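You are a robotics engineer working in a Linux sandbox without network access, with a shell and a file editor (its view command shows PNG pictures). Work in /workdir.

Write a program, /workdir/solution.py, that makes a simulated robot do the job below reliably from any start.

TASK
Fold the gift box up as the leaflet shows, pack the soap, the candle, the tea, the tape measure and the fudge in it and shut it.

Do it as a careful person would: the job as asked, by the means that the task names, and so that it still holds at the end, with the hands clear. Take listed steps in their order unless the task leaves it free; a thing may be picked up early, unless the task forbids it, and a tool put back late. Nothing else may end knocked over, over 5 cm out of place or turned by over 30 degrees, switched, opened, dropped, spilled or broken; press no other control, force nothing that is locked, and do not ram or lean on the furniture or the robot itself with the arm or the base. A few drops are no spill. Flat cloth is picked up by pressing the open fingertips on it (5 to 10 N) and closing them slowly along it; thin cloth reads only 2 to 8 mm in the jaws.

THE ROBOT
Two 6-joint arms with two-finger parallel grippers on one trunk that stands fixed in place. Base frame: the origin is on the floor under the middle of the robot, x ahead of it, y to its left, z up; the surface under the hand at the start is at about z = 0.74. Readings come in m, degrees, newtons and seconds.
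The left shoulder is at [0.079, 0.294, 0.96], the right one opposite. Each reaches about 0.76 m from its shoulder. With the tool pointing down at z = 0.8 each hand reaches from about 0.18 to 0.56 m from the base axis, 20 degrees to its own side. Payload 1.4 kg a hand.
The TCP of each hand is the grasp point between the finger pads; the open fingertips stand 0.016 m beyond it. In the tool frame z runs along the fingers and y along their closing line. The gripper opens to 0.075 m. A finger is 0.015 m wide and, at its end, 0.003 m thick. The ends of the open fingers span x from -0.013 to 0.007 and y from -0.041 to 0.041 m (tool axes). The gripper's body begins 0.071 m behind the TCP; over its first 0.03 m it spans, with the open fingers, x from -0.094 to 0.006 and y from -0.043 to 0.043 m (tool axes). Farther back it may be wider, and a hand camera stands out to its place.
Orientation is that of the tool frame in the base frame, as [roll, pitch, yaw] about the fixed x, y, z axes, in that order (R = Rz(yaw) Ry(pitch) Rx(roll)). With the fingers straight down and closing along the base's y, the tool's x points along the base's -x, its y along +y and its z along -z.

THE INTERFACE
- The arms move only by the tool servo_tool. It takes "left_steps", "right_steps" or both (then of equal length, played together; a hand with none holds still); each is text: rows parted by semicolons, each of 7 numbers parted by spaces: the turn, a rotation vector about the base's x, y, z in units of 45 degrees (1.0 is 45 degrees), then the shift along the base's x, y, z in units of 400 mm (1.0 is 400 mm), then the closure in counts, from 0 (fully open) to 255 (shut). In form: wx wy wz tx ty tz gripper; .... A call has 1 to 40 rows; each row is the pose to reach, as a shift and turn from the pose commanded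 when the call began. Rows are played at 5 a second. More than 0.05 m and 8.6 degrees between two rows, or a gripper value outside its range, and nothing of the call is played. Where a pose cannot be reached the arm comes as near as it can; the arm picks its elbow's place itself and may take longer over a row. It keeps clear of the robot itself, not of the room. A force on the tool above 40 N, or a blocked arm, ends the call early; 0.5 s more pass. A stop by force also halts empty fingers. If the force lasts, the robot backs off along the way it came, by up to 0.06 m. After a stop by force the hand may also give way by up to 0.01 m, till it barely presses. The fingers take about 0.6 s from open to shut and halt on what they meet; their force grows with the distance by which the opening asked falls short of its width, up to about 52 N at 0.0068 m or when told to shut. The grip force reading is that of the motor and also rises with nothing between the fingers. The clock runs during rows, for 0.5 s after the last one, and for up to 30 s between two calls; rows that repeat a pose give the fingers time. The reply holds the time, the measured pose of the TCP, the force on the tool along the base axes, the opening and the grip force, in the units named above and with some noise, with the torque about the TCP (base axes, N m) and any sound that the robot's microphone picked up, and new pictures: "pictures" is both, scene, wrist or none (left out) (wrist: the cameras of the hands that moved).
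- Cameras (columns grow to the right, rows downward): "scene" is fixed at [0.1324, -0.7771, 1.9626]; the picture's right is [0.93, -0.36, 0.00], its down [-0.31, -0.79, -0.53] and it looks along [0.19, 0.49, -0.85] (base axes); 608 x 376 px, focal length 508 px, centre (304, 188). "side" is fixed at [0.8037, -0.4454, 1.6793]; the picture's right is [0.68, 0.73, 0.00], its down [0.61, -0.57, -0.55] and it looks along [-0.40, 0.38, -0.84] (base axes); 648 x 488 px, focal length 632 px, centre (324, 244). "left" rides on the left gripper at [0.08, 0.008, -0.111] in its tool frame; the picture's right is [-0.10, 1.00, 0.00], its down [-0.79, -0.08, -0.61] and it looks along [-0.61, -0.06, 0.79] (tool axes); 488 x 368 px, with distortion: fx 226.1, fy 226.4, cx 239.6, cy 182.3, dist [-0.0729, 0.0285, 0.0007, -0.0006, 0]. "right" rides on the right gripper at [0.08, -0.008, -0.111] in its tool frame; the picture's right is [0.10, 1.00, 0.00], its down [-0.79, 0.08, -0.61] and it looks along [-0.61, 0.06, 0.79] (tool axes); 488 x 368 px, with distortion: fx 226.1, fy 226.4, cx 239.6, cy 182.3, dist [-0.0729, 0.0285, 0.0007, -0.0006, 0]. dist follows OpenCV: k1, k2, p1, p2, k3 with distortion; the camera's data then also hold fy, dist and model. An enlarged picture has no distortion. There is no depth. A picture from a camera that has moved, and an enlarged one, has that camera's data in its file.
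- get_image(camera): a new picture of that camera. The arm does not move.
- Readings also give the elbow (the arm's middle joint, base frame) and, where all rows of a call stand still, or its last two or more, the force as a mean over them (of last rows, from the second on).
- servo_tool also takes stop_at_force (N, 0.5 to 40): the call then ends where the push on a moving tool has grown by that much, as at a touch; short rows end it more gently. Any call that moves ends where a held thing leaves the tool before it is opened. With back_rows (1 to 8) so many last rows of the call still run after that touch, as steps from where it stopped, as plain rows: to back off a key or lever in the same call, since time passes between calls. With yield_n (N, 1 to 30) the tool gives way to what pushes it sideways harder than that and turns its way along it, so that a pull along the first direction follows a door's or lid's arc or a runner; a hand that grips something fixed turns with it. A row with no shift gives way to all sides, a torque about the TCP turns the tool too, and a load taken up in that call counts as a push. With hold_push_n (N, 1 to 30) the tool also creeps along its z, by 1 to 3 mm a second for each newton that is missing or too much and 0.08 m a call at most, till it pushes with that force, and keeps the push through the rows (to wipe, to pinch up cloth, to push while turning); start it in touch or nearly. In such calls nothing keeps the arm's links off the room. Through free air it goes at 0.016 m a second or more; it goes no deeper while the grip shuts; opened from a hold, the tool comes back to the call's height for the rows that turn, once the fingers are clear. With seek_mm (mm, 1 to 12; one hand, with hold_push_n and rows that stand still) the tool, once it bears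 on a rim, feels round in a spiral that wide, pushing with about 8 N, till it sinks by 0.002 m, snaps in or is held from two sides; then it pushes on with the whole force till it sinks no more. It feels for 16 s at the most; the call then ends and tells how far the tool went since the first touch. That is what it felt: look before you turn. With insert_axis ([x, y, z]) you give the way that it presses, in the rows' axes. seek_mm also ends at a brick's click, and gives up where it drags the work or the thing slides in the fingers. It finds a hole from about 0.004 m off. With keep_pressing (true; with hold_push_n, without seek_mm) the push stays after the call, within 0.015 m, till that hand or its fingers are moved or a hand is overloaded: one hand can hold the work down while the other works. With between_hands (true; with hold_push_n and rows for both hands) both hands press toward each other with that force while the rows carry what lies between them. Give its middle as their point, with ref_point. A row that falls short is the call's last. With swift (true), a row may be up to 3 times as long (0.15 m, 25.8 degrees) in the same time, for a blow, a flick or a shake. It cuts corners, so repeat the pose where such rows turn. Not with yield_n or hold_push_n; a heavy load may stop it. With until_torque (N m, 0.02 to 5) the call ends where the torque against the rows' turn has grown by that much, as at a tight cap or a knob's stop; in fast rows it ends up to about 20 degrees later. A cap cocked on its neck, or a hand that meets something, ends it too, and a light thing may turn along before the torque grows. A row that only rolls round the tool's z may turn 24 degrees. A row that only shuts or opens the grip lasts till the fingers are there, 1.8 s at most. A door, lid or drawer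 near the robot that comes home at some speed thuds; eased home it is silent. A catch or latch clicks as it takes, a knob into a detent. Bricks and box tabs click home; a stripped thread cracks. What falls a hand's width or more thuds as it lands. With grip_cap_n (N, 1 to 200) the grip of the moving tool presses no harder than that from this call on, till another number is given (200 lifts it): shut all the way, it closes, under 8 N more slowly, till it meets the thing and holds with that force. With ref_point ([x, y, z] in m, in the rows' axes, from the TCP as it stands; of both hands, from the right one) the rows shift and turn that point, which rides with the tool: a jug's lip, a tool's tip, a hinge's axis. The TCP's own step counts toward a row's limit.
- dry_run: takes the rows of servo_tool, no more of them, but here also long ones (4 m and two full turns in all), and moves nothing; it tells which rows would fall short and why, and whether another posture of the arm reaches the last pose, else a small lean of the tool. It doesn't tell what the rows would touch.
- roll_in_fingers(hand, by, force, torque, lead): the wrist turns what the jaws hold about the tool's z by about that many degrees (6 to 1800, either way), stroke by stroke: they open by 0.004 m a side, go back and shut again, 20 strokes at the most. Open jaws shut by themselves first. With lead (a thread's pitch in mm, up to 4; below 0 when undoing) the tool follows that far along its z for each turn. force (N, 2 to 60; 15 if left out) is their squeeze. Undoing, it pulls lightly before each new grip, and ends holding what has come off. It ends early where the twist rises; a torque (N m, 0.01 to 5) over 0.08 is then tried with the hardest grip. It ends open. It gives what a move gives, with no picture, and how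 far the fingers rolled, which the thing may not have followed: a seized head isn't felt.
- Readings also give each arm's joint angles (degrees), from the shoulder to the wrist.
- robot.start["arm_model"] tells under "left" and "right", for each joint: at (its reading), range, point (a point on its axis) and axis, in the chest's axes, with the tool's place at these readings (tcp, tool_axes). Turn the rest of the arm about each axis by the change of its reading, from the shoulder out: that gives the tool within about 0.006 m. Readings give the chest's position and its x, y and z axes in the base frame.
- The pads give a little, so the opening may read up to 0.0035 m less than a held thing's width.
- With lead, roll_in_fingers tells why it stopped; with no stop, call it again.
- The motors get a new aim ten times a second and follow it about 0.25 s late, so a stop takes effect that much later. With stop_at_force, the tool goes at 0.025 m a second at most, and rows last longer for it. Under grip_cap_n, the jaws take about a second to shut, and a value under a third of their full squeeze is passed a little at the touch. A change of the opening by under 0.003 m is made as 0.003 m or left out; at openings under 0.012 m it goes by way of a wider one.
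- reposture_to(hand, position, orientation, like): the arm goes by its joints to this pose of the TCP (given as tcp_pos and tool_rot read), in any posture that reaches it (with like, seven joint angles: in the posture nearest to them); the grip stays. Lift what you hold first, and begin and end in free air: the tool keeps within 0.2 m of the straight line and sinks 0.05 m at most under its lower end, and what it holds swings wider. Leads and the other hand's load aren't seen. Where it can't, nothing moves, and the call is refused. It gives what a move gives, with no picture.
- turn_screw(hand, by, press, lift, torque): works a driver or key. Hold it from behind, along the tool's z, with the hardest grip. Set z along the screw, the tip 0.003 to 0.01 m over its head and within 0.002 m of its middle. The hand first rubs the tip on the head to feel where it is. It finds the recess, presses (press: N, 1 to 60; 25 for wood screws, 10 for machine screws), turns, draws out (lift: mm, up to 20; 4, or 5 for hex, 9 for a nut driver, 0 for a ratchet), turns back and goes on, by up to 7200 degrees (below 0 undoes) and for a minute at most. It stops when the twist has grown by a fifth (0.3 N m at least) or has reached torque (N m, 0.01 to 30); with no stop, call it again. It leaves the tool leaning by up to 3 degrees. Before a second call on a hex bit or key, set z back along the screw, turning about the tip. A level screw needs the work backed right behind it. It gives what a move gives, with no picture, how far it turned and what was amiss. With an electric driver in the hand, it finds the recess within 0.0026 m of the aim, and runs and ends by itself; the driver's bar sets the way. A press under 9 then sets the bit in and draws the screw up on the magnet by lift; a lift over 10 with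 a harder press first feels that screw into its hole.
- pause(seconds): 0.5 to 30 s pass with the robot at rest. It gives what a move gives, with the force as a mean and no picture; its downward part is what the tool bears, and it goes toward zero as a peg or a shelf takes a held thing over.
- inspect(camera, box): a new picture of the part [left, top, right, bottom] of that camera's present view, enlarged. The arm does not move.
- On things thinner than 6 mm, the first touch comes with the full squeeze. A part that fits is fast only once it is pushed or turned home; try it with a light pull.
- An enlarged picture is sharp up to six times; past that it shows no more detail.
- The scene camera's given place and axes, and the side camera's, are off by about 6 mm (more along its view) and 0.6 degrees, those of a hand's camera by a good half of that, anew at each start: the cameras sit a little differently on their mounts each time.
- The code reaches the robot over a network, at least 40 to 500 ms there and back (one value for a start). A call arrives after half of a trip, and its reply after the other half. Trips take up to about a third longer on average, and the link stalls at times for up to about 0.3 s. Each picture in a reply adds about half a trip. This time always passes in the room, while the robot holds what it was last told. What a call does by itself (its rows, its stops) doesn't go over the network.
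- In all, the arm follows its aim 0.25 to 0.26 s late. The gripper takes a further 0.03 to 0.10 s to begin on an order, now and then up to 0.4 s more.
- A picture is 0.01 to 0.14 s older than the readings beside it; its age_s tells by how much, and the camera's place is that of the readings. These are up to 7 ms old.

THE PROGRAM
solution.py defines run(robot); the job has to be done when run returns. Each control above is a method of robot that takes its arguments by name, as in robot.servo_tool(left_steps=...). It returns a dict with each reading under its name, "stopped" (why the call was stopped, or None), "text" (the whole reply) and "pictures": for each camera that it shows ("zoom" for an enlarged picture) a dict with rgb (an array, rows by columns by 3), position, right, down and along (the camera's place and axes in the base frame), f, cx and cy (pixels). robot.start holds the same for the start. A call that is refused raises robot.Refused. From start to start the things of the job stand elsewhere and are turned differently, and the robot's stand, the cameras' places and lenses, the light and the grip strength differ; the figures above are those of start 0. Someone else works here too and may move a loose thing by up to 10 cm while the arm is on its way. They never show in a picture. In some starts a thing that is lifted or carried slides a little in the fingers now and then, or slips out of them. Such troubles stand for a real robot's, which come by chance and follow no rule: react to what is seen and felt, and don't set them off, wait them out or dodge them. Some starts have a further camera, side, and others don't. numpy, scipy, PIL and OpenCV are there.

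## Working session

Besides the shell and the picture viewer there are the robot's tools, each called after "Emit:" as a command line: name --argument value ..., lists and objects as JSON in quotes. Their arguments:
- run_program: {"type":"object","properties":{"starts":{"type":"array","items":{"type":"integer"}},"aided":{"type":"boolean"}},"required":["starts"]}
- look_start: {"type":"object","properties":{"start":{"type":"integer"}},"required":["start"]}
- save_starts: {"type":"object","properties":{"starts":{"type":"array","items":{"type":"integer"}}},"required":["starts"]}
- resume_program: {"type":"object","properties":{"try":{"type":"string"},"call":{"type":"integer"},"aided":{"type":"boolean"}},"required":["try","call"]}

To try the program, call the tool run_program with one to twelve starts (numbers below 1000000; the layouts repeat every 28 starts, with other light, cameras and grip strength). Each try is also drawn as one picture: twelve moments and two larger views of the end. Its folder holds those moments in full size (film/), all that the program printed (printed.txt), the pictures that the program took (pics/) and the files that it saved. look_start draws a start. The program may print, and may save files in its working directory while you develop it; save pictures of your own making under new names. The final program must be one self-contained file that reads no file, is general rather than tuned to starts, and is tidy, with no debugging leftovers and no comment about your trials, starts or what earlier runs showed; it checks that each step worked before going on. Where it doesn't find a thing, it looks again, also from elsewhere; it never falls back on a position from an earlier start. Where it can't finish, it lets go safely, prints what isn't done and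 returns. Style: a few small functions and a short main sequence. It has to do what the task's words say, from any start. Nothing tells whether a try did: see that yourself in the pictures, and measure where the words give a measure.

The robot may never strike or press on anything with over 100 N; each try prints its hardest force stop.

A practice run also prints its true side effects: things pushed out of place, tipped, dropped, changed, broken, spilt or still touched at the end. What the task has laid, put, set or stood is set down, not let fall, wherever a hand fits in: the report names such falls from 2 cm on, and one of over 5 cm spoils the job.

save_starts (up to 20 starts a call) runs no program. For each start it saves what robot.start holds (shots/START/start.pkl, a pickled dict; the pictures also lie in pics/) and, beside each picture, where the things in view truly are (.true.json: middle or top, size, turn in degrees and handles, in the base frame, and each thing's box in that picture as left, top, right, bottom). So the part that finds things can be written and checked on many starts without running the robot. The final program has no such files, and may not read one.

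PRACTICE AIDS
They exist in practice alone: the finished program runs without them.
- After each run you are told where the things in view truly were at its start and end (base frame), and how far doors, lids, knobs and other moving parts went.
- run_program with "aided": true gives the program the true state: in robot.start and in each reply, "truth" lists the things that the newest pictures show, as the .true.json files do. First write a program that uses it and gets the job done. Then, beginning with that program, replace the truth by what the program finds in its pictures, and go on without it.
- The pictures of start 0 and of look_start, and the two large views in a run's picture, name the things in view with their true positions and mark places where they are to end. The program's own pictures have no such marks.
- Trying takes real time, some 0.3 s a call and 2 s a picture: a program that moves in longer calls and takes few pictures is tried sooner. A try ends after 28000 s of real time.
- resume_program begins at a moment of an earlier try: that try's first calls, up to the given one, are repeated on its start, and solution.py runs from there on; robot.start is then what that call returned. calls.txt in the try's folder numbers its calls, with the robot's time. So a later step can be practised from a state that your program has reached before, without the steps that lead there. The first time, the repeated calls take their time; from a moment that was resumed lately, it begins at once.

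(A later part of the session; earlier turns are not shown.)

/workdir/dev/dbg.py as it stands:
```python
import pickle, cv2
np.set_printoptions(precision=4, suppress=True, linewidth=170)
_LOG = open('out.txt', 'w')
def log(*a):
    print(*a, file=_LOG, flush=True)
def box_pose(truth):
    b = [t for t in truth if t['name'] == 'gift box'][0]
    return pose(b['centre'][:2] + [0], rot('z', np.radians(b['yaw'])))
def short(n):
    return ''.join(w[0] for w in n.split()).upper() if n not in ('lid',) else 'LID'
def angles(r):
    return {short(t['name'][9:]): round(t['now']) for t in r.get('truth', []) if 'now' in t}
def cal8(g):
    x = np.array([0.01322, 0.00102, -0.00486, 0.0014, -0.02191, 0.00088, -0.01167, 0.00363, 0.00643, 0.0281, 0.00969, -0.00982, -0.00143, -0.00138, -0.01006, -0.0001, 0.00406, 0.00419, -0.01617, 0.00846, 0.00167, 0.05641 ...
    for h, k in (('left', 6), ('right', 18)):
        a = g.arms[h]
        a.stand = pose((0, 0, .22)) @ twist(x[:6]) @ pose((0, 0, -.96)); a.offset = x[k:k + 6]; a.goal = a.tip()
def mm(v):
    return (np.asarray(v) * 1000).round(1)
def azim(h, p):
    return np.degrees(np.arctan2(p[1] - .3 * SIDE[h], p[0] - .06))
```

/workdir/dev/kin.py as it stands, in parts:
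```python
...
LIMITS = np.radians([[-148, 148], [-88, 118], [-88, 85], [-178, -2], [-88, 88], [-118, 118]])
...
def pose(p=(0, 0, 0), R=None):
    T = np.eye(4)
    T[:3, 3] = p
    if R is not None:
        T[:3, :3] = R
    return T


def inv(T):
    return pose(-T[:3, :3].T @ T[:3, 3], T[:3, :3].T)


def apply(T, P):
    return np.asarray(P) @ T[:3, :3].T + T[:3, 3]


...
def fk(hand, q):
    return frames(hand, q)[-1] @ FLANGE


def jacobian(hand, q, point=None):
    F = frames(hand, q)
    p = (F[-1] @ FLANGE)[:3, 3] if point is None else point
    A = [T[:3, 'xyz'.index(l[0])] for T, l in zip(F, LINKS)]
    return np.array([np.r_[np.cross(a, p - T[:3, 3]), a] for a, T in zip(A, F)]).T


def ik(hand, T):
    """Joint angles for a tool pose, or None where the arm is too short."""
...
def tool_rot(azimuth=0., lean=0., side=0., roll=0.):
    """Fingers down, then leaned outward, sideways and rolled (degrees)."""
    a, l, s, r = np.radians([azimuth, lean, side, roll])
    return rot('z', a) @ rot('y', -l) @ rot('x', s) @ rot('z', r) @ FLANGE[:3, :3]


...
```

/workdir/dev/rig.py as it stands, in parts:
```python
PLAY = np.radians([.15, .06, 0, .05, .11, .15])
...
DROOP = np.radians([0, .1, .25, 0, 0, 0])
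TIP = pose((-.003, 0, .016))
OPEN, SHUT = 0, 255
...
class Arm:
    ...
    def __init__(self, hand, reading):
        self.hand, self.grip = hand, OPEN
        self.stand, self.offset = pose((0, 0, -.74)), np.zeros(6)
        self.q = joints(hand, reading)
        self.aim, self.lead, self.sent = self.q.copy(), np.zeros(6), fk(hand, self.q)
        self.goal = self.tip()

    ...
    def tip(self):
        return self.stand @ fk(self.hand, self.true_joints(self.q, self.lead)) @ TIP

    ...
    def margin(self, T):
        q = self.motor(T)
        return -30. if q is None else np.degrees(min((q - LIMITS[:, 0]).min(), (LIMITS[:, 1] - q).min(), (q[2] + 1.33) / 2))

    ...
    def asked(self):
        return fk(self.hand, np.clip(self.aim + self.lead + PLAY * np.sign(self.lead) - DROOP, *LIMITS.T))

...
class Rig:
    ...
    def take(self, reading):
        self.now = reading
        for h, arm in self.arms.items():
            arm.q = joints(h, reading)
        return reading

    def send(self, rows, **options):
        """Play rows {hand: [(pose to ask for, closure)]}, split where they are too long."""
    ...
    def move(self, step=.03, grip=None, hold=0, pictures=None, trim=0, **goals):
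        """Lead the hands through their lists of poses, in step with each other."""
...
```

View /workdir/tmp/a.png

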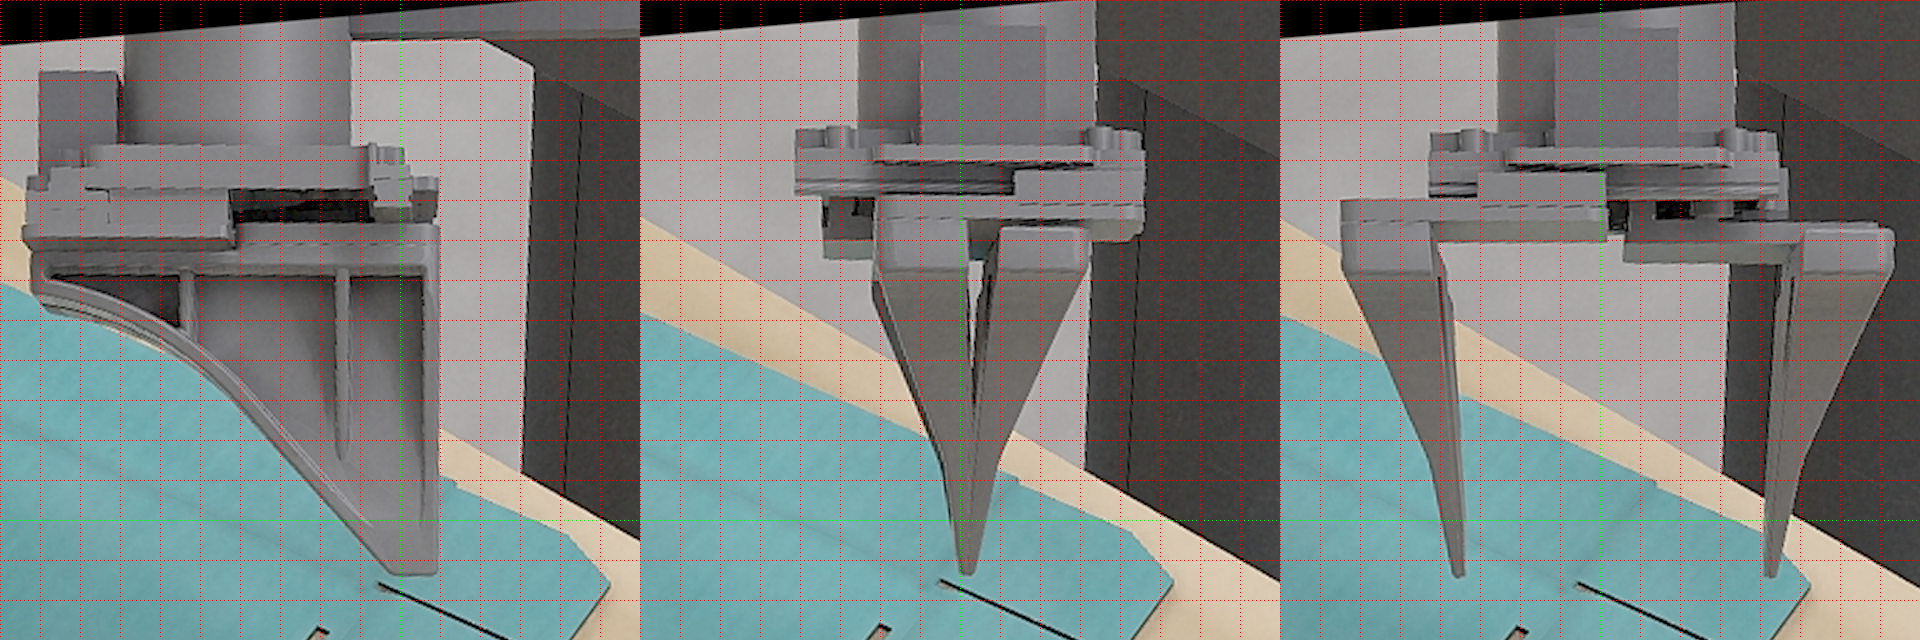

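```bash
cd /workdir; sed -i 's/^TIP = .*/TIP = pose((.001, 0, .015))/' dev/rig.py; cat >> dev/dbg.py <<'EOF'
def axes(z, x):
    z = np.array(z, float); z /= np.linalg.norm(z)
    x = np.array(x, float); x -= z * (x @ z); x /= np.linalg.norm(x)
    return np.c_[x, np.cross(z, x), z]
def state(g, B, tag=''):
    log(tag, '%.0f' % g.now['time_s'], angles(g.now), *['%s %s d%s F%s' % (h[0], mm((inv(B) @ a.tip())[:3, 3]), mm(B[:3, :3].T @ (a.tip() - a.goal)[:3, 3]), g.now[h + '_wrist_force']) for h, a in g.arms.items()], g.now['stopped'] or '', g.now.get('sound', ''))
EOF
cat > tmp/e.py <<'EOF'
def run(robot):
    g = Rig(robot); cal8(g)
    B = box_pose(robot.start['truth'])
    L, R = g.arms['left'], g.arms['right']
    def P(x, y, z, M): return pose(apply(B, np.array([x, y, z]) / 1000), M)
    Mp = tool_rot(-40, 30)
    s = np.radians(20)
    Ml = B[:3, :3] @ axes((-np.sin(s), 0, -np.cos(s)), (0, 1, 0))
    log(L.margin(P(-20, -60, 3, Mp)), R.margin(P(150, 50, 0, Ml)))
    g.move(left=P(-20, -60, 60, Mp), right=P(150, 50, 60, Ml), grip=SHUT, hold=1)
    for z in (15, 8, 4, 0, -4):
        g.move(left=P(-20, -60, z, Mp), right=P(150, 50, z, Ml), step=.006, hold=1); state(g, B, z)
    g.move(left=P(-20, -60, -20, Mp), step=.006, hold=1); state(g, B)
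    for x in (140, 132, 124):
        g.move(right=P(x, 50, -3, Ml), step=.004, hold=1); state(g, B, x)
    def arc(a, r):
        a = np.radians(a); return P(86.5 + r * np.cos(a), 50, 1.5 + r * np.sin(a), Ml)
    for a in (10, 20, 40):
        g.move(right=arc(a, 38), step=.004, hold=1, pictures='scene' if a == 20 else None); state(g, B, a)
    for a in (60, 90, 110, 130, 150):
        g.move(right=arc(a, 38), step=.006, hold=1); state(g, B, a)
        g.move(right=[arc(a - 20, 38), arc(a - 40, 38), arc(max(a - 60, 10), 38)], step=.006, hold=1); state(g, B, ' back')
        g.take(robot.pause(seconds=10)); state(g, B, ' wait')
        g.move(right=[arc(a - 40, 38), arc(a - 20, 38), arc(a, 38)], step=.01)
    g.move(right=[arc(120, 38), arc(90, 38), arc(60, 38)], step=.01, pictures='both'); state(g, B)
    log(g.now['text'])
EOF
cat dev/kin.py dev/rig.py dev/model0.py dev/dbg.py tmp/e.py > solution.py
```

```text
(no output)
```

Emit:
run_program --starts '[8]' --aided true

```text
start 8: the program ran to its end; ended at 105 s after 34 calls; force stops 0; side effects: gift box is still touched; picture: runs/007_start8/film.png
truly, at the start (base frame, m): gift box middle [0.424, 0.001, 0.741], turned -173.0 degrees; soap middle [0.319, 0.248, 0.75], turned 177.0 degrees; gift box inside top [0.424, -0.001, 0.743], turned -173.0 degrees; candle middle [0.412, 0.268, 0.75], turned 73.0 degrees; tea middle [0.542, 0.242, 0.75], turned -84.0 degrees; tape measure middle [0.35, -0.38, 0.749], turned 42.0 degrees; fudge middle [0.391, -0.501, 0.75], turned 57.0 degrees; gift box right lid wing middle [0.353, -0.241, 0.741], turned to 0.0 degrees (shut 90.0, open 0.0); gift box right back ear middle [0.329, -0.128, 0.741], turned to 0.0 degrees (shut 90.0,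 open 0.0); gift box lid middle [0.453, -0.224, 0.741], turned to 0.0 degrees (shut 90.0, open 0.0); gift box back wall middle [0.439, -0.114, 0.741], turned to -0.0 degrees (shut 90.0, open 0.0); gift box right side middle [0.313, -0.013, 0.741], turned to 0.0 degrees (shut 90.0, open 0.0); gift box lid flap middle [0.467, -0.33, 0.741], turned to 0.0 degrees (shut 90.0, open 0.0); gift box left lid wing middle [0.554, -0.214, 0.741], turned to 0.0 degrees (shut 90.0, open 0.0); gift box left back ear middle [0.549, -0.099, 0.741], turned to 0.0 degrees (shut 90.0, open 0.0); gift box left side middle [0.534, 0.016, 0.741], turned to 0.0 degrees (shut 90.0, open 0.0)
truly, at the end (base frame, m): gift box middle [0.435, -0.006, 0.741], turned -173.0 degrees; soap middle [0.319, 0.248, 0.75], turned 177.0 degrees; gift box inside top [0.435, -0.008, 0.743], turned -173.0 degrees; candle middle [0.412, 0.268, 0.75], turned 73.0 degrees; tea middle [0.542, 0.242, 0.75], turned -84.0 degrees; tape measure middle [0.35, -0.38, 0.749], turned 42.0 degrees; fudge middle [0.391, -0.501, 0.75], turned 57.0 degrees; gift box front wall middle [0.421, 0.109, 0.742], turned to 0.0 degrees (shut 90.0, open 0.0); gift box wall top middle [0.418, 0.137, 0.742], turned to -0.0 degrees (shut 90.0, open 0.0); gift box right side middle [0.324, -0.02, 0.742], turned to 0.1 degrees (shut 90.0, open 0.0); gift box right back ear middle [0.338, -0.135, 0.742], turned to 0.0 degrees (shut 90.0, open 0.0); gift box inner wall middle [0.414, 0.164, 0.742], turned to -0.0 degrees (shut 90.0, open 0.0); gift box left front ear middle [0.531, 0.123, 0.742], turned to 0.0 degrees (shut 90.0, open 0.0); gift box left side middle [0.545, 0.007, 0.742], turned to 0.1 degrees (shut 90.0, open 0.0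); gift box right front ear middle [0.311, 0.097, 0.742], turned to 0.0 degrees (shut 90.0, open 0.0); gift box back wall middle [0.449, -0.122, 0.741], turned to 0.0 degrees (shut 90.0, open 0.0)
truly, parts that move: gift box right lid wing turns from 90 (shut) to 0 (open) degrees: 0 at the start, 0 to 0 on the way, 0 at the end; gift box right back ear turns from 90 (shut) to 0 (open) degrees: 0 at the start, 0 to 0 on the way, 0 at the end; gift box lid turns from 90 (shut) to 0 (open) degrees: 0 at the start, 0 to 0 on the way, 0 at the end; gift box back wall turns from 90 (shut) to 0 (open) degrees: -0 at the start, -0 to -0 on the way, 0 at the end; gift box right side turns from 90 (shut) to 0 (open) degrees: 0 at the start, 0 to 0.1 on the way, 0.1 at the end; gift box lid flap turns from 90 (shut) to 0 (open) degrees: 0 at the start, 0 to 0 on the way, 0 at the end; gift box left lid wing turns from 90 (shut) to 0 (open) degrees: 0 at the start, 0 to 0 on the way, 0 at the end; gift box left back ear turns from 90 (shut) to 0 (open) degrees: 0 at the start, 0 to 0 on the way, 0 at the end
```

```bash
cd /workdir; d=$(ls -d runs/*|tail -1); head -32 $d/out.txt | sed "s/'//g"; cp $d/film.png tmp/a.png
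```

```text
50.28126031952282 44.55829572514909
15 7 {FW: 0, RS: 0, RBE: 0, WT: 0, IW: 0, LFE: 0, LS: 0, RFE: 0, BW: 0} l [-19.6 -60.9  13.8] d[ 0.4 -0.9 -1.2] F[0.2, 0.7, 2.0] r [150.3  51.9  15. ] d[0.3 1.9 0. ] F[-0.5, 0.1, 0.7]  
8 8 {FW: 0, RS: 0, RBE: 0, WT: 0, IW: 0, LFE: 0, LS: 0, RFE: 0, BW: 0} l [-19.6 -60.8   7.5] d[ 0.4 -0.8 -0.5] F[0.0, 0.1, 1.0] r [151.2  52.3   7.7] d[ 1.2  2.3 -0.3] F[0.3, 0.2, 1.6]  
4 9 {FW: 0, RS: 0, RBE: 0, WT: 0, IW: 0, LFE: 0, LS: 0, RFE: 0, BW: 0} l [-20.3 -60.4   4.6] d[-0.3 -0.4  0.6] F[0.2, 1.1, 2.6] r [151.7  53.2   2.5] d[ 1.7  3.2 -1.5] F[-0.3, -0.3, 2.5]  
0 10 {FW: 0, RS: 0, RBE: 0, WT: 0, IW: 0, LFE: 0, LS: 0, RFE: 0, BW: 0} l [-19.9 -59.7   3.9] d[0.1 0.3 3.9] F[-1.3, 1.1, 4.4] r [151.7  53.4   2.1] d[1.7 3.4 2.1] F[-0.8, -1.2, 5.9]  
-4 11 {FW: 0, RS: 0, RBE: 0, WT: 0, IW: 0, LFE: 0, LS: 0, RFE: 0, BW: 0} l [-20.8 -59.4   3.6] d[-0.8  0.6  7.6] F[-1.1, 2.0, 7.2] r [150.7  54.3   1.7] d[0.7 4.3 5.7] F[-4.4, -0.7, 8.7]  
 12 {FW: 0, RS: 0, WT: 0, RBE: 0, IW: 0, LFE: 0, LS: 0, RFE: 0, BW: 0} l [-28.4 -53.1   2.8] d[-8.4  6.9 22.8] F[-6.0, 4.6, 15.8] r [150.7  54.3   1.7] d[0.7 4.3 5.7] F[-2.5, -0.7, 9.1]  
140 14 {FW: 0, RS: 0, WT: 0, RBE: 0, IW: 0, LFE: 0, LS: 0, RFE: 0, BW: 0} l [-28.8 -52.8   2.4] d[-8.8  7.2 22.4] F[-5.8, 4.9, 15.8] r [150.   54.7   1.8] d[10.   4.7  4.8] F[-6.4, -1.7, 9.0]  
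132 15 {FW: 0, RS: 0, WT: 0, RBE: 0, IW: 0, LFE: 0, LS: 0, RFE: 0, BW: 0} l [-28.8 -52.8   2.4] d[-8.8  7.2 22.4] F[-4.7, 4.5, 16.1] r [149.1  54.9   2.1] d[17.1  4.9  5.1] F[-7.8, -2.9, 10.8]  
124 17 {FW: 0, RS: 0, WT: 0, RBE: 0, IW: 0, LFE: 0, LS: 0, RFE: 0, BW: 0} l [-28.8 -52.8   2.4] d[-8.8  7.2 22.4] F[-4.5, 4.3, 15.9] r [149.   55.6   1.5] d[25.   5.6  4.5] F[-9.5, -1.9, 13.8]  
10 18 {FW: 0, RS: 0, RBE: 0, WT: 0, IW: 0, LFE: 0, LS: 0, RFE: 0, BW: 0} l [-28.7 -52.7   2.4] d[-8.7  7.3 22.4] F[-6.4, 4.5, 18.7] r [130.5  51.9   5.9] d[ 6.5  1.9 -2.2] F[-0.6, 0.8, -0.9]  
20 19 {RS: 0, FW: 0, WT: 0, RBE: 0, IW: 0, LFE: 0, LS: 0, RFE: 0, BW: 0} l [-28.7 -52.7   2.4] d[-8.7  7.3 22.4] F[-6.4, 3.9, 17.1] r [127.   47.6  12.3] d[ 4.8 -2.4 -2.2] F[-0.1, 0.0, -1.3]  
40 21 {FW: 0, RS: 0, WT: 0, RBE: 0, IW: 0, LFE: 0, LS: 0, RFE: 0, BW: 0} l [-29.  -52.5   2.6] d[-9.   7.5 22.6] F[-6.6, 4.5, 16.5] r [120.2  46.3  24.7] d[ 4.5 -3.7 -1.3] F[-0.1, 0.4, -0.8]  
60 22 {FW: 0, RS: 0, WT: 0, RBE: 0, IW: 0, LFE: 0, LS: 0, RFE: 0, BW: 0} l [-29.  -52.5   2.6] d[-9.   7.5 22.6] F[-5.1, 5.1, 15.9] r [108.2  46.4  34.9] d[ 2.7 -3.6  0.5] F[-0.8, -0.1, -1.5]  
 back 25 {RS: 0, FW: 0, RBE: 0, WT: 0, IW: 0, LFE: 0, LS: 0, RFE: 0, BW: 0} l [-29.  -52.5   2.6] d[-9.   7.5 22.6] F[-5.3, 4.9, 15.6] r [123.3  50.3   7.4] d[-0.6  0.3 -0.7] F[0.7, 0.1, 1.1]  
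 wait 36 {RS: 0, FW: 0, RBE: 0, WT: 0, IW: 0, LFE: 0, LS: 0, RFE: 0, BW: 0} l [-29.7 -52.    2.9] d[-9.7  8.  22.9] F[-5.1, 4.8, 16.9] r [124.8  50.5   5.8] d[ 0.9  0.5 -2.3] F[0.3, -0.1, 0.8]  
90 39 {FW: 0, RS: 0, WT: 0, RBE: 0, IW: 0, LFE: 0, LS: 0, BW: 0, RFE: 0} l [-29.9 -52.2   2.9] d[-9.9  7.8 22.9] F[-6.0, 3.5, 15.7] r [86.8 48.4 39.3] d[ 0.3 -1.6 -0.2] F[-2.5, -0.7, 0.6]  
 back 42 {FW: 0, RS: 0, RBE: 0, WT: 0, IW: 0, LFE: 0, LS: 0, RFE: 0, BW: 0} l [-30.2 -51.9   3.1] d[-10.2   8.1  23.1] F[-5.0, 3.9, 15.3] r [120.9  49.9  20. ] d[ 1.5 -0.1 -0.5] F[0.5, -0.1, 0.8]  
 wait 52 {FW: 0, RS: 0, RBE: 0, WT: 0, IW: 0, LFE: 0, LS: 0, RFE: 0, BW: 0} l [-30.2 -51.9   2.5] d[-10.2   8.1  22.5] F[-5.2, 4.0, 15.8] r [121.1  50.7  19.5] d[ 1.7  0.7 -1. ] F[0.6, -0.5, 0.8]  
110 56 {FW: 0, RS: 0, WT: 0, RBE: 0, IW: 0, LFE: 0, LS: 0, BW: 0, RFE: 0} l [-30.2 -51.9   2.5] d[-10.2   8.1  22.5] F[-6.0, 3.5, 16.0] r [75.6 49.3 37.2] d[ 2.1 -0.7 -0. ] F[-1.9, -2.1, 0.7]  
 back 58 {FW: 0, RS: 0, WT: 0, RBE: 0, IW: 0, LFE: 0, LS: 0, RFE: 0, BW: 0} l [-30.5 -51.6   2.7] d[-10.5   8.4  22.7] F[-5.4, 4.0, 15.6] r [110.   52.   30.1] d[-0.9  2.  -0.5] F[0.8, 1.3, -0.3]  
 wait 69 {FW: 0, RS: 0, WT: 0, RBE: 0, IW: 0, LFE: 0, LS: 0, RFE: 0, BW: 0} l [-30.8 -51.3   2.9] d[-10.8   8.7  22.9] F[-4.0, 4.4, 16.6] r [111.3  51.6  29.9] d[ 0.4  1.6 -0.7] F[1.6, 1.3, -0.7]  
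130 72 {FW: 0, RS: 0, WT: 0, RBE: 0, IW: 0, LFE: 0, LS: 0, BW: 0, RFE: 0} l [-30.8 -51.3   2.9] d[-10.8   8.7  22.9] F[-6.0, 3.3, 16.1] r [76.7 48.  38.4] d[14.6 -2.   7.8] F[-1.6, -0.9, -0.3]  
 back 74 {FW: 0, RS: 0, WT: 0, RBE: 0, IW: 0, LFE: 0, LS: 0, RFE: 0, BW: 0} l [-30.8 -51.3   2.9] d[-10.8   8.7  22.9] F[-5.4, 4.0, 15.0] r [118.9  56.8  43. ] d[19.4  6.8  5.8] F[1.2, 2.0, -0.6]  
 wait 85 {FW: 0, RS: 0, WT: 0, RBE: 0, IW: 0, LFE: 0, LS: 0, RFE: 0, BW: 0} l [-30.5 -51.    2.3] d[-10.5   9.   22.3] F[-5.2, 3.7, 15.1] r [119.1  56.   43.2] d[19.6  6.   6. ] F[0.5, 2.0, 0.0]  
150 88 {FW: 0, RS: 0, WT: 0, RBE: 0, IW: 0, LFE: 0, LS: 0, BW: 0, RFE: 0} l [-30.8 -50.7   2.5] d[-10.8   9.3  22.5] F[-5.5, 2.9, 14.6] r [81.2 53.5 34.6] d[27.6  3.5 14.1] F[-0.8, -1.8, 0.4]  
 back 91 {FW: 0, RS: 0, WT: 0, RBE: 0, IW: 0, LFE: 0, LS: 0, RFE: 0, BW: 0} l [-30.8 -50.7   2.5] d[-10.8   9.3  22.5] F[-4.8, 3.6, 15.7] r [114.5  56.1  54.7] d[28.   6.1 15.2] F[1.4, 1.4, -0.8]  
 wait 101 {FW: 0, WT: 0, RS: 0, RBE: 0, IW: 0, LFE: 0, LS: 0, RFE: 0, BW: 0} l [-31.2 -50.4   2.6] d[-11.2   9.6  22.6] F[-4.8, 4.5, 15.2] r [116.   56.8  54.5] d[29.5  6.8 15. ] F[0.9, 1.6, -0.8]  
 105 {FW: 0, WT: 0, RS: 0, RBE: 0, IW: 0, LFE: 0, LS: 0, RFE: 0, BW: 0} l [-31.5 -50.2   2.8] d[-11.5   9.8  22.8] F[-5.3, 3.1, 15.1] r [134.9  54.2  54.5] d[29.4  4.2 20.1] F[1.1, 1.5, -1.1]  
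time_s: 105.0
left_tcp_pos: [0.4398, 0.0514, 0.7629]
left_tool_rot: [-179.3, 36.3, 142.0]
```

View /workdir/tmp/a.png

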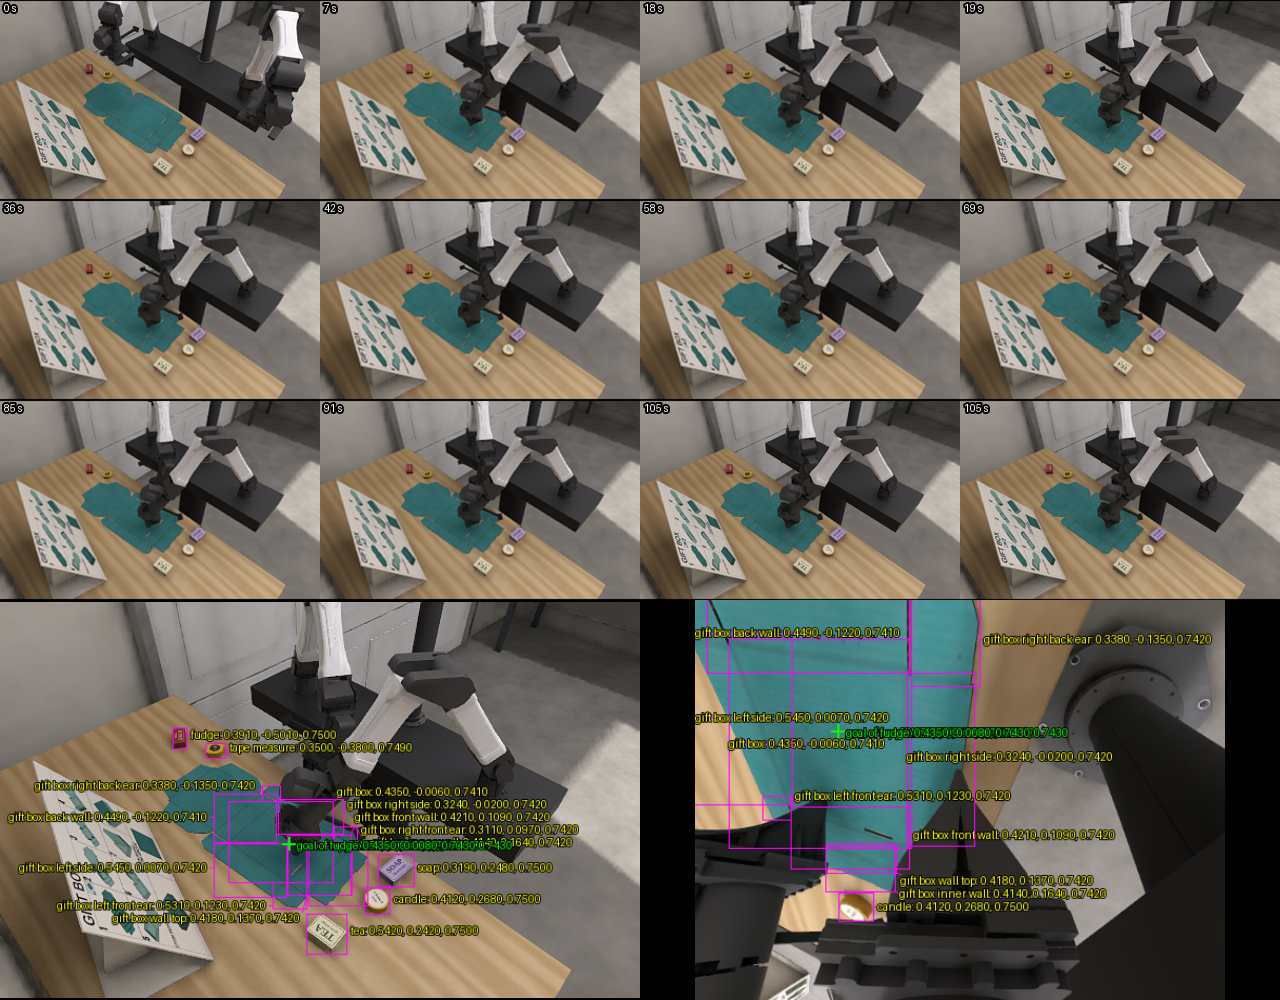

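```bash
cd /workdir; python3 - <<'EOF'
s=open('dev/rig.py').read()
s=s.replace("TIP = pose","STIFFNESS = np.array([80., 80, 80, 10, 10, 10])\nTIP = pose",1)
s=s.replace("self.hand, self.grip = hand, OPEN","self.hand, self.grip, self.push = hand, OPEN, np.zeros(3)")
s=s.replace("""        return fk(self.hand, np.clip(self.aim + self.lead + PLAY * np.sign(self.lead) - DROOP, *LIMITS.T))""",
"""        J = jacobian(self.hand, self.aim, (fk(self.hand, self.aim) @ TIP)[:3, 3])
        load = self.push @ self.stand[:3, :3] @ J[:3] / STIFFNESS
        return fk(self.hand, np.clip(self.aim + self.lead + PLAY * np.sign(self.lead) - DROOP + load, *LIMITS.T))""")
s+='''
    def press(self, hand, force, rows=4, hold=1):
        """Build up a force (N, table's frame) at the fingertips, without leading them anywhere."""
        arm, out = self.arms[hand], []
        for push in np.linspace(arm.push, force, rows + 1)[1:]:
            arm.push = push
            out.append((arm.asked(), arm.grip))
        return self.send({hand: out + out[-1:] * hold})
'''
open('dev/rig.py','w').write(s)
s=open('dev/dbg.py').read()
s=s[:s.index('def state')]+'''def state(g, B, tag='', hands='lr'):
    b = inv(B) @ box_pose(g.now['truth']) if any(t['name'] == 'gift box' for t in g.now.get('truth', [])) else np.eye(4)
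    I = lambda v: ','.join('%.0f' % x for x in v)
    log(tag, ' '.join('%s=%d' % kv for kv in sorted(angles(g.now).items()) if kv[1]), '| box', I(list(b[:2, 3] * 1000) + [np.degrees(np.arctan2(b[1, 0], b[0, 0]))]),
        *['| %s %s d %s F %s' % (h[0], I((inv(B) @ a.tip())[:3, 3] * 1000), I(B[:3, :3].T @ (a.tip() - a.goal)[:3, 3] * 1000), I(B[:3, :3].T @ g.now[h + '_wrist_force'])) for h, a in g.arms.items() if h[0] in hands],
        g.now['stopped'] or '', *[l for l in g.now['text'].split('\\n') if 'sound' in l or 'heard' in l])
'''
open('dev/dbg.py','w').write(s)
EOF
cat > tmp/e.py <<'EOF'
def run(robot):
    g = Rig(robot); cal8(g)
    B = box_pose(robot.start['truth'])
    L, R = g.arms['left'], g.arms['right']
    def P(x, y, z, M): return pose(apply(B, np.array([x, y, z]) / 1000), M)
    Mp = B[:3, :3] @ axes((-.1, .5, -1), (0, -1, 0))
    s = np.radians(10)
    Ml = B[:3, :3] @ axes((-np.sin(s), -.3, -np.cos(s)), (0, 1, 0))
    g.move(left=P(-10, -50, 40, Mp), right=P(141, 30, 40, Ml), grip={'left': 0, 'right': 255}, hold=1)
    g.move(left=P(-10, -50, 4, Mp), step=.006, hold=1)
    for f in (3, 8, 15):
        g.press('left', (0, 0, -f)); state(g, B, f, 'l')
        e = ik('left', L.sent) - L.q
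        log('   ', np.degrees(e).round(1), (jacobian('left', L.q).T @ np.r_[g.now['left_wrist_force'], g.now['left_wrist_torque']]).round(2))
    B = box_pose(g.now['truth'])
    g.move(right=P(140, 30, 15, Ml), step=.006)
    g.move(right=P(140, 30, 1, Ml), step=.003, hold=1); state(g, B, 'down')
    g.move(right=P(133, 30, 1, Ml), step=.002, hold=1); state(g, B, 'in')
    g.press('right', B[:3, :3] @ (-3, 0, 0)); state(g, B, 'press')
    def arc(a, r):
        a = np.radians(a); return P(86.5 + r * np.cos(a), 30, 1.5 + r * np.sin(a), Ml)
    for a in (5, 10, 20):
        g.move(right=arc(a, 48), step=.002, hold=1, pictures='scene' if a == 20 else None); state(g, B, a)
    R.push = np.zeros(3)
    g.move(right=arc(40, 40), step=.004, hold=1); state(g, B, 40)
    for a in (60, 90, 110, 130, 150):
        g.move(right=arc(a, 38), step=.006, hold=1); state(g, B, a, 'r')
        g.move(right=[arc(a - 20, 38), arc(a - 40, 38), arc(max(a - 60, 10), 38)], step=.006, hold=1); state(g, B, ' back', '')
        g.take(robot.pause(seconds=10)); state(g, B, ' wait', '')
        g.move(right=[arc(a - 40, 38), arc(a - 20, 38), arc(a, 38)], step=.01)
    g.move(right=[arc(120, 38), arc(90, 38), arc(60, 38)], step=.01, pictures='both'); state(g, B)
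EOF
cat dev/kin.py dev/rig.py dev/model0.py dev/dbg.py tmp/e.py > solution.py
```

```text
(no output)
```

Emit:
run_program --starts '[8]' --aided true

```text
start 8: the program ran to its end; ended at 110 s after 34 calls; force stops 0; side effects: gift box is still touched; picture: runs/008_start8/film.png
truly, at the start (base frame, m): gift box middle [0.424, 0.001, 0.741], turned -173.0 degrees; soap middle [0.319, 0.248, 0.75], turned 177.0 degrees; gift box inside top [0.424, -0.001, 0.743], turned -173.0 degrees; candle middle [0.412, 0.268, 0.75], turned 73.0 degrees; tea middle [0.542, 0.242, 0.75], turned -84.0 degrees; tape measure middle [0.35, -0.38, 0.749], turned 42.0 degrees; fudge middle [0.391, -0.501, 0.75], turned 57.0 degrees; gift box right lid wing middle [0.353, -0.241, 0.741], turned to 0.0 degrees (shut 90.0, open 0.0); gift box right back ear middle [0.329, -0.128, 0.741], turned to 0.0 degrees (shut 90.0, open 0.0); gift box lid middle [0.453, -0.224, 0.741], turned to 0.0 degrees (shut 90.0, open 0.0); gift box back wall middle [0.439, -0.114, 0.741], turned to -0.0 degrees (shut 90.0, open 0.0); gift box right side middle [0.313, -0.013, 0.741], turned to 0.0 degrees (shut 90.0, open 0.0); gift box lid flap middle [0.467, -0.33, 0.741], turned to 0.0 degrees (shut 90.0, open 0.0); gift box left lid wing middle [0.554, -0.214, 0.741], turned to 0.0 degrees (shut 90.0, open 0.0); gift box left back ear middle [0.549, -0.099, 0.741], turned to 0.0 degrees (shut 90.0, open 0.0); gift box left side middle [0.534, 0.016, 0.741], turned to 0.0 degrees (shut 90.0, open 0.0)
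truly, at the end (base frame, m): gift box middle [0.423, 0.0, 0.741], turned -172.0 degrees; soap middle [0.319, 0.248, 0.75], turned 177.0 degrees; gift box inside top [0.424, -0.002, 0.743], turned -172.0 degrees; candle middle [0.412, 0.268, 0.75], turned 73.0 degrees; tea middle [0.542, 0.242, 0.75], turned -84.0 degrees; tape measure middle [0.35, -0.38, 0.749], turned 42.0 degrees; fudge middle [0.391, -0.501, 0.75], turned 57.0 degrees; gift box right side middle [0.313, -0.015, 0.742], turned to 0.7 degrees (shut 90.0, open 0.0); gift box front wall middle [0.408, 0.115, 0.742], turned to 0.0 degrees (shut 90.0, open 0.0); gift box wall top middle [0.404, 0.143, 0.742], turned to -0.0 degrees (shut 90.0, open 0.0); gift box right back ear middle [0.329, -0.13, 0.742], turned to 0.0 degrees (shut 90.0, open 0.0); gift box inner wall middle [0.4, 0.17, 0.742], turned to -0.0 degrees (shut 90.0, open 0.0); gift box left side middle [0.533, 0.015, 0.741], turned to 0.0 degrees (shut 90.0, open 0.0); gift box left front ear middle [0.518, 0.131, 0.742], turned to 0.0 degrees (shut 90.0, open 0.0); gift box right front ear middle [0.298, 0.101, 0.742], turned to 0.0 degrees (shut 90.0, open 0.0); gift box back wall middle [0.439, -0.116, 0.741], turned to 0.0 degrees (shut 90.0, open 0.0)
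truly, parts that move: gift box right lid wing turns from 90 (shut) to 0 (open) degrees: 0 at the start, 0 to 0 on the way, 0 at the end; gift box right back ear turns from 90 (shut) to 0 (open) degrees: 0 at the start, 0 to 0 on the way, 0 at the end; gift box lid turns from 90 (shut) to 0 (open) degrees: 0 at the start, 0 to 0 on the way, 0 at the end; gift box back wall turns from 90 (shut) to 0 (open) degrees: -0 at the start, -0 to -0 on the way, 0 at the end; gift box right side turns from 90 (shut) to 0 (open) degrees: 0 at the start, 0 to 0.8 on the way, 0.7 at the end; gift box lid flap turns from 90 (shut) to 0 (open) degrees: 0 at the start, 0 to 0 on the way, 0 at the end; gift box left lid wing turns from 90 (shut) to 0 (open) degrees: 0 at the start, 0 to 0 on the way, 0 at the end; gift box left back ear turns from 90 (shut) to 0 (open) degrees: 0 at the start, 0 to 0 on the way, 0 at the end
```

```bash
cd /workdir; d=$(ls -d runs/*|tail -1); cat $d/out.txt
```

```text
3  | box 0,1,1 | l -8,-49,7 d 2,1,3 F -2,-3,8 
    [-0.3  2.7  1.3 -0.2 -0.3  0.7] [ 1.4  -2.96 -1.45 -0.07  0.21 -0.07]
8  | box 0,1,1 | l -7,-50,6 d 3,0,2 F -1,-2,13 
    [-0.2  4.1  2.2  2.   0.2  0.6] [ 0.93 -4.77 -2.59 -0.36 -0.13  0.02]
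15  | box 0,1,1 | l -5,-51,4 d 5,-1,0 F -2,-2,20 
    [-0.4  6.1  3.6  5.   1.1  0.3] [ 1.03 -7.69 -4.52 -0.81 -0.37  0.09]
down  | box 0,0,0 | l -7,-53,4 d 4,-2,-0 F -2,-3,20 | r 142,29,3 d 2,-1,2 F 2,-0,5 
in  | box 0,0,0 | l -6,-53,4 d 5,-2,-0 F -1,-1,19 | r 141,29,3 d 8,-1,2 F 3,2,3 
press  | box 0,0,0 | l -6,-53,4 d 5,-2,-0 F -2,-1,20 | r 135,30,3 d 2,-0,2 F 5,0,3 
5 RS=1 | box 0,0,0 | l -7,-53,4 d 4,-2,-0 F -2,-3,21 | r 127,26,10 d -7,-4,5 F -0,-1,-1 
10 RS=1 | box 0,0,0 | l -7,-53,4 d 4,-2,-0 F -2,-2,20 | r 120,20,16 d -14,-10,6 F -0,1,-1 
20 RS=1 | box 0,0,0 | l -6,-53,4 d 5,-2,-0 F -2,-2,20 | r 114,20,26 d -18,-10,8 F -0,0,-1 
40 RS=1 | box 0,0,0 | l -6,-53,4 d 5,-2,-0 F -1,-1,19 | r 118,29,28 d 1,-1,1 F 2,1,0 
60 RS=1 | box 0,0,0 | r 106,29,34 d 1,-1,-1 F 1,1,0 
 back RS=1 | box 0,0,0 
 wait RS=1 | box 0,0,0 
90 RS=1 | box 0,0,0 | r 89,29,38 d 2,-1,-1 F 2,1,-1 
 back RS=1 | box 0,0,0 
 wait RS=1 | box 0,0,0 
110 RS=1 | box 0,0,0 | r 76,29,37 d 3,-1,-0 F 2,0,-0 
 back RS=1 | box 0,0,0 
 wait RS=1 | box 1,-0,0 
130 RS=1 | box 1,-0,0 | r 70,28,34 d 8,-2,4 F 7,3,6 
 back RS=1 | box 1,-0,0 
 wait RS=1 | box 1,-0,0 
150 RS=1 | box 1,-0,0 | r 68,29,28 d 14,-1,7 F 12,6,11 
 back RS=1 | box 1,-0,0 
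 wait RS=1 | box 1,-0,0 
 RS=1 | box 1,-0,0 | l -6,-54,3 d 5,-3,-1 F -3,-2,21 | r 105,34,32 d -0,4,-2 F -2,-0,-1 
```

```bash
cd /workdir; cat > tmp/e.py <<'EOF'
def run(robot):
    g = Rig(robot); cal8(g)
    B = box_pose(robot.start['truth'])
    L, R = g.arms['left'], g.arms['right']
    def P(x, y, z, M): return pose(apply(B, np.array([x, y, z]) / 1000), M)
    Mp = B[:3, :3] @ axes((-.1, .6, -1), (0, -1, 0))
    g.move(left=P(-10, -55, 40, Mp), grip=0, hold=1, pictures='scene')
    g.move(left=P(-10, -55, 6, Mp), step=.006, hold=1)
    g.press('left', (0, 0, -15))
    tested = False
    for name, lean, grip, xdir in (('shut', 10, 255, (0, 1, 0)), ('shut', 35, 255, (0, 1, 0)), ('pad', 50, 0, (0, 1, 0)), ('pad', 25, 0, (0, 1, 0)), ('shut', -10, 255, (0, 1, 0)), ('slope', 0, 255, (1, 0.0, 0))):
        s = np.radians(lean)
        for N in (3, 6, 10):
            B = box_pose(g.now['truth'])
            Ml = B[:3, :3] @ axes((-np.sin(s), -.05, -np.cos(s)), xdir)
            off = np.zeros(3)
            if grip == 0:
                off = 37.5 * (B[:3, :3].T @ Ml)[:, 1]; off *= np.sign(off[2])
            Q = lambda x, z: P(x + off[0], 30 + off[1], z + off[2], Ml)
            def arc(a, r):
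                a = np.radians(a); return Q(86.5 + r * np.cos(a), 1.5 + r * np.sin(a))
            x0 = 146 if name == 'slope' else 141
            g.move(right=Q(x0, 25), grip=grip)
            g.move(right=Q(x0, 12), step=.006)
            g.move(right=Q(x0, 2), step=.003, hold=1)
            g.move(right=Q(x0 - 3, 2), step=.002)
            g.press('right', B[:3, :3] @ (-N, 0, -.5)); state(g, B, '%s %d N=%d' % (name, lean, N), 'r')
            g.move(right=Q(x0 - 3, 5), step=.001, hold=1); state(g, B, '   up3', 'r')
            R.push = R.push * .5
            g.move(right=Q(x0 - 5, 14), step=.003, hold=1); state(g, B, '   up12', 'r')
            R.push = np.zeros(3)
            if angles(g.now)['RS'] > 8: break
            g.move(right=Q(x0, 25))
        else:
            continue
        if not tested:
            tested = True
            g.move(right=arc(40, 40), step=.004, hold=1); state(g, B, 40)
            for a in (60, 90, 110, 130):
                g.move(right=arc(a, 38), step=.006, hold=1); state(g, B, a, 'r')
                g.move(right=[arc(a - 20, 38), arc(a - 40, 38), arc(max(a - 60, 10), 38)], step=.006, hold=1); state(g, B, ' back', '')
                g.take(robot.pause(seconds=10)); state(g, B, ' wait', '')
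                g.move(right=[arc(a - 40, 38), arc(a - 20, 38), arc(a, 38)], step=.01)
            g.move(right=[arc(110, 38), arc(90, 38), arc(60, 38), arc(30, 38)], step=.01)
        g.move(right=[Q(160, 30), Q(160, 70)])
        Ml = B[:3, :3] @ axes((0, -.3, -1), (0, 1, 0)); off = np.zeros(3)
        g.move(right=[Q(150, 75), Q(72, 65)], grip=255)
        g.move(right=[Q(72, 35), arc(80, 40), arc(60, 40), arc(30, 40), arc(0, 38), arc(-10, 38)], step=.01, hold=1)
        g.move(right=Q(130, 50)); state(g, B, ' flat', '')
EOF
cat dev/kin.py dev/rig.py dev/model0.py dev/dbg.py tmp/e.py > solution.py
```

```text
(no output)
```

Emit:
run_program --starts '[8]' --aided true

```text
start 8: the program ran to its end; ended at 202 s after 147 calls; force stops 0; side effects: gift box is still touched; picture: runs/009_start8/film.png
truly, at the start (base frame, m): gift box middle [0.424, 0.001, 0.741], turned -173.0 degrees; soap middle [0.319, 0.248, 0.75], turned 177.0 degrees; gift box inside top [0.424, -0.001, 0.743], turned -173.0 degrees; candle middle [0.412, 0.268, 0.75], turned 73.0 degrees; tea middle [0.542, 0.242, 0.75], turned -84.0 degrees; tape measure middle [0.35, -0.38, 0.749], turned 42.0 degrees; fudge middle [0.391, -0.501, 0.75], turned 57.0 degrees; gift box right lid wing middle [0.353, -0.241, 0.741], turned to 0.0 degrees (shut 90.0, open 0.0); gift box right back ear middle [0.329, -0.128, 0.741], turned to 0.0 degrees (shut 90.0, open 0.0); gift box lid middle [0.453, -0.224, 0.741], turned to 0.0 degrees (shut 90.0, open 0.0); gift box back wall middle [0.439, -0.114, 0.741], turned to -0.0 degrees (shut 90.0, open 0.0); gift box right side middle [0.313, -0.013, 0.741], turned to 0.0 degrees (shut 90.0, open 0.0); gift box lid flap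 middle [0.467, -0.33, 0.741], turned to 0.0 degrees (shut 90.0, open 0.0); gift box left lid wing middle [0.554, -0.214, 0.741], turned to 0.0 degrees (shut 90.0, open 0.0); gift box left back ear middle [0.549, -0.099, 0.741], turned to 0.0 degrees (shut 90.0, open 0.0); gift box left side middle [0.534, 0.016, 0.741], turned to 0.0 degrees (shut 90.0, open 0.0)
truly, at the end (base frame, m): gift box middle [0.426, -0.001, 0.741], turned -170.0 degrees; soap middle [0.319, 0.248, 0.75], turned 177.0 degrees; gift box inside top [0.427, -0.002, 0.743], turned -170.0 degrees; candle middle [0.412, 0.268, 0.75], turned 73.0 degrees; tea middle [0.542, 0.242, 0.75], turned -84.0 degrees; tape measure middle [0.35, -0.38, 0.749], turned 42.0 degrees; fudge middle [0.391, -0.501, 0.75], turned 57.0 degrees; gift box front wall middle [0.406, 0.114, 0.742], turned to 0.0 degrees (shut 90.0, open 0.0); gift box wall top middle [0.401, 0.141, 0.742], turned to -0.0 degrees (shut 90.0, open 0.0); gift box right back ear middle [0.338, -0.134, 0.742], turned to -0.0 degrees (shut 90.0, open 0.0); gift box inner wall middle [0.396, 0.168, 0.742], turned to -0.0 degrees (shut 90.0, open 0.0); gift box right side middle [0.317, -0.02, 0.742], turned to 1.1 degrees (shut 90.0, open 0.0); gift box left front ear middle [0.515, 0.134, 0.742], turned to 0.0 degrees (shut 90.0, open 0.0); gift box left side middle [0.536, 0.019, 0.742], turned to 0.0 degrees (shut 90.0, open 0.0); gift box right front ear middle [0.296, 0.095, 0.742], turned to -0.0 degrees (shut 90.0, open 0.0); gift box back wall middle [0.447, -0.115, 0.741], turned to 0.0 degrees (shut 90.0, open 0.0)
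truly, parts that move: gift box right lid wing turns from 90 (shut) to 0 (open) degrees: 0 at the start, 0 to 0 on the way, 0 at the end; gift box right back ear turns from 90 (shut) to 0 (open) degrees: 0 at the start, 0 to 0 on the way, -0 at the end; gift box lid turns from 90 (shut) to 0 (open) degrees: 0 at the start, 0 to 0 on the way, 0 at the end; gift box back wall turns from 90 (shut) to 0 (open) degrees: -0 at the start, -0 to -0 on the way, 0 at the end; gift box right side turns from 90 (shut) to 0 (open) degrees: 0 at the start, 0 to 2.2 on the way, 1.1 at the end; gift box lid flap turns from 90 (shut) to 0 (open) degrees: 0 at the start, 0 to 0 on the way, 0 at the end; gift box left lid wing turns from 90 (shut) to 0 (open) degrees: 0 at the start, 0 to 0 on the way, 0 at the end; gift box left back ear turns from 90 (shut) to 0 (open) degrees: 0 at the start, 0 to 0 on the way, 0 at the end
```

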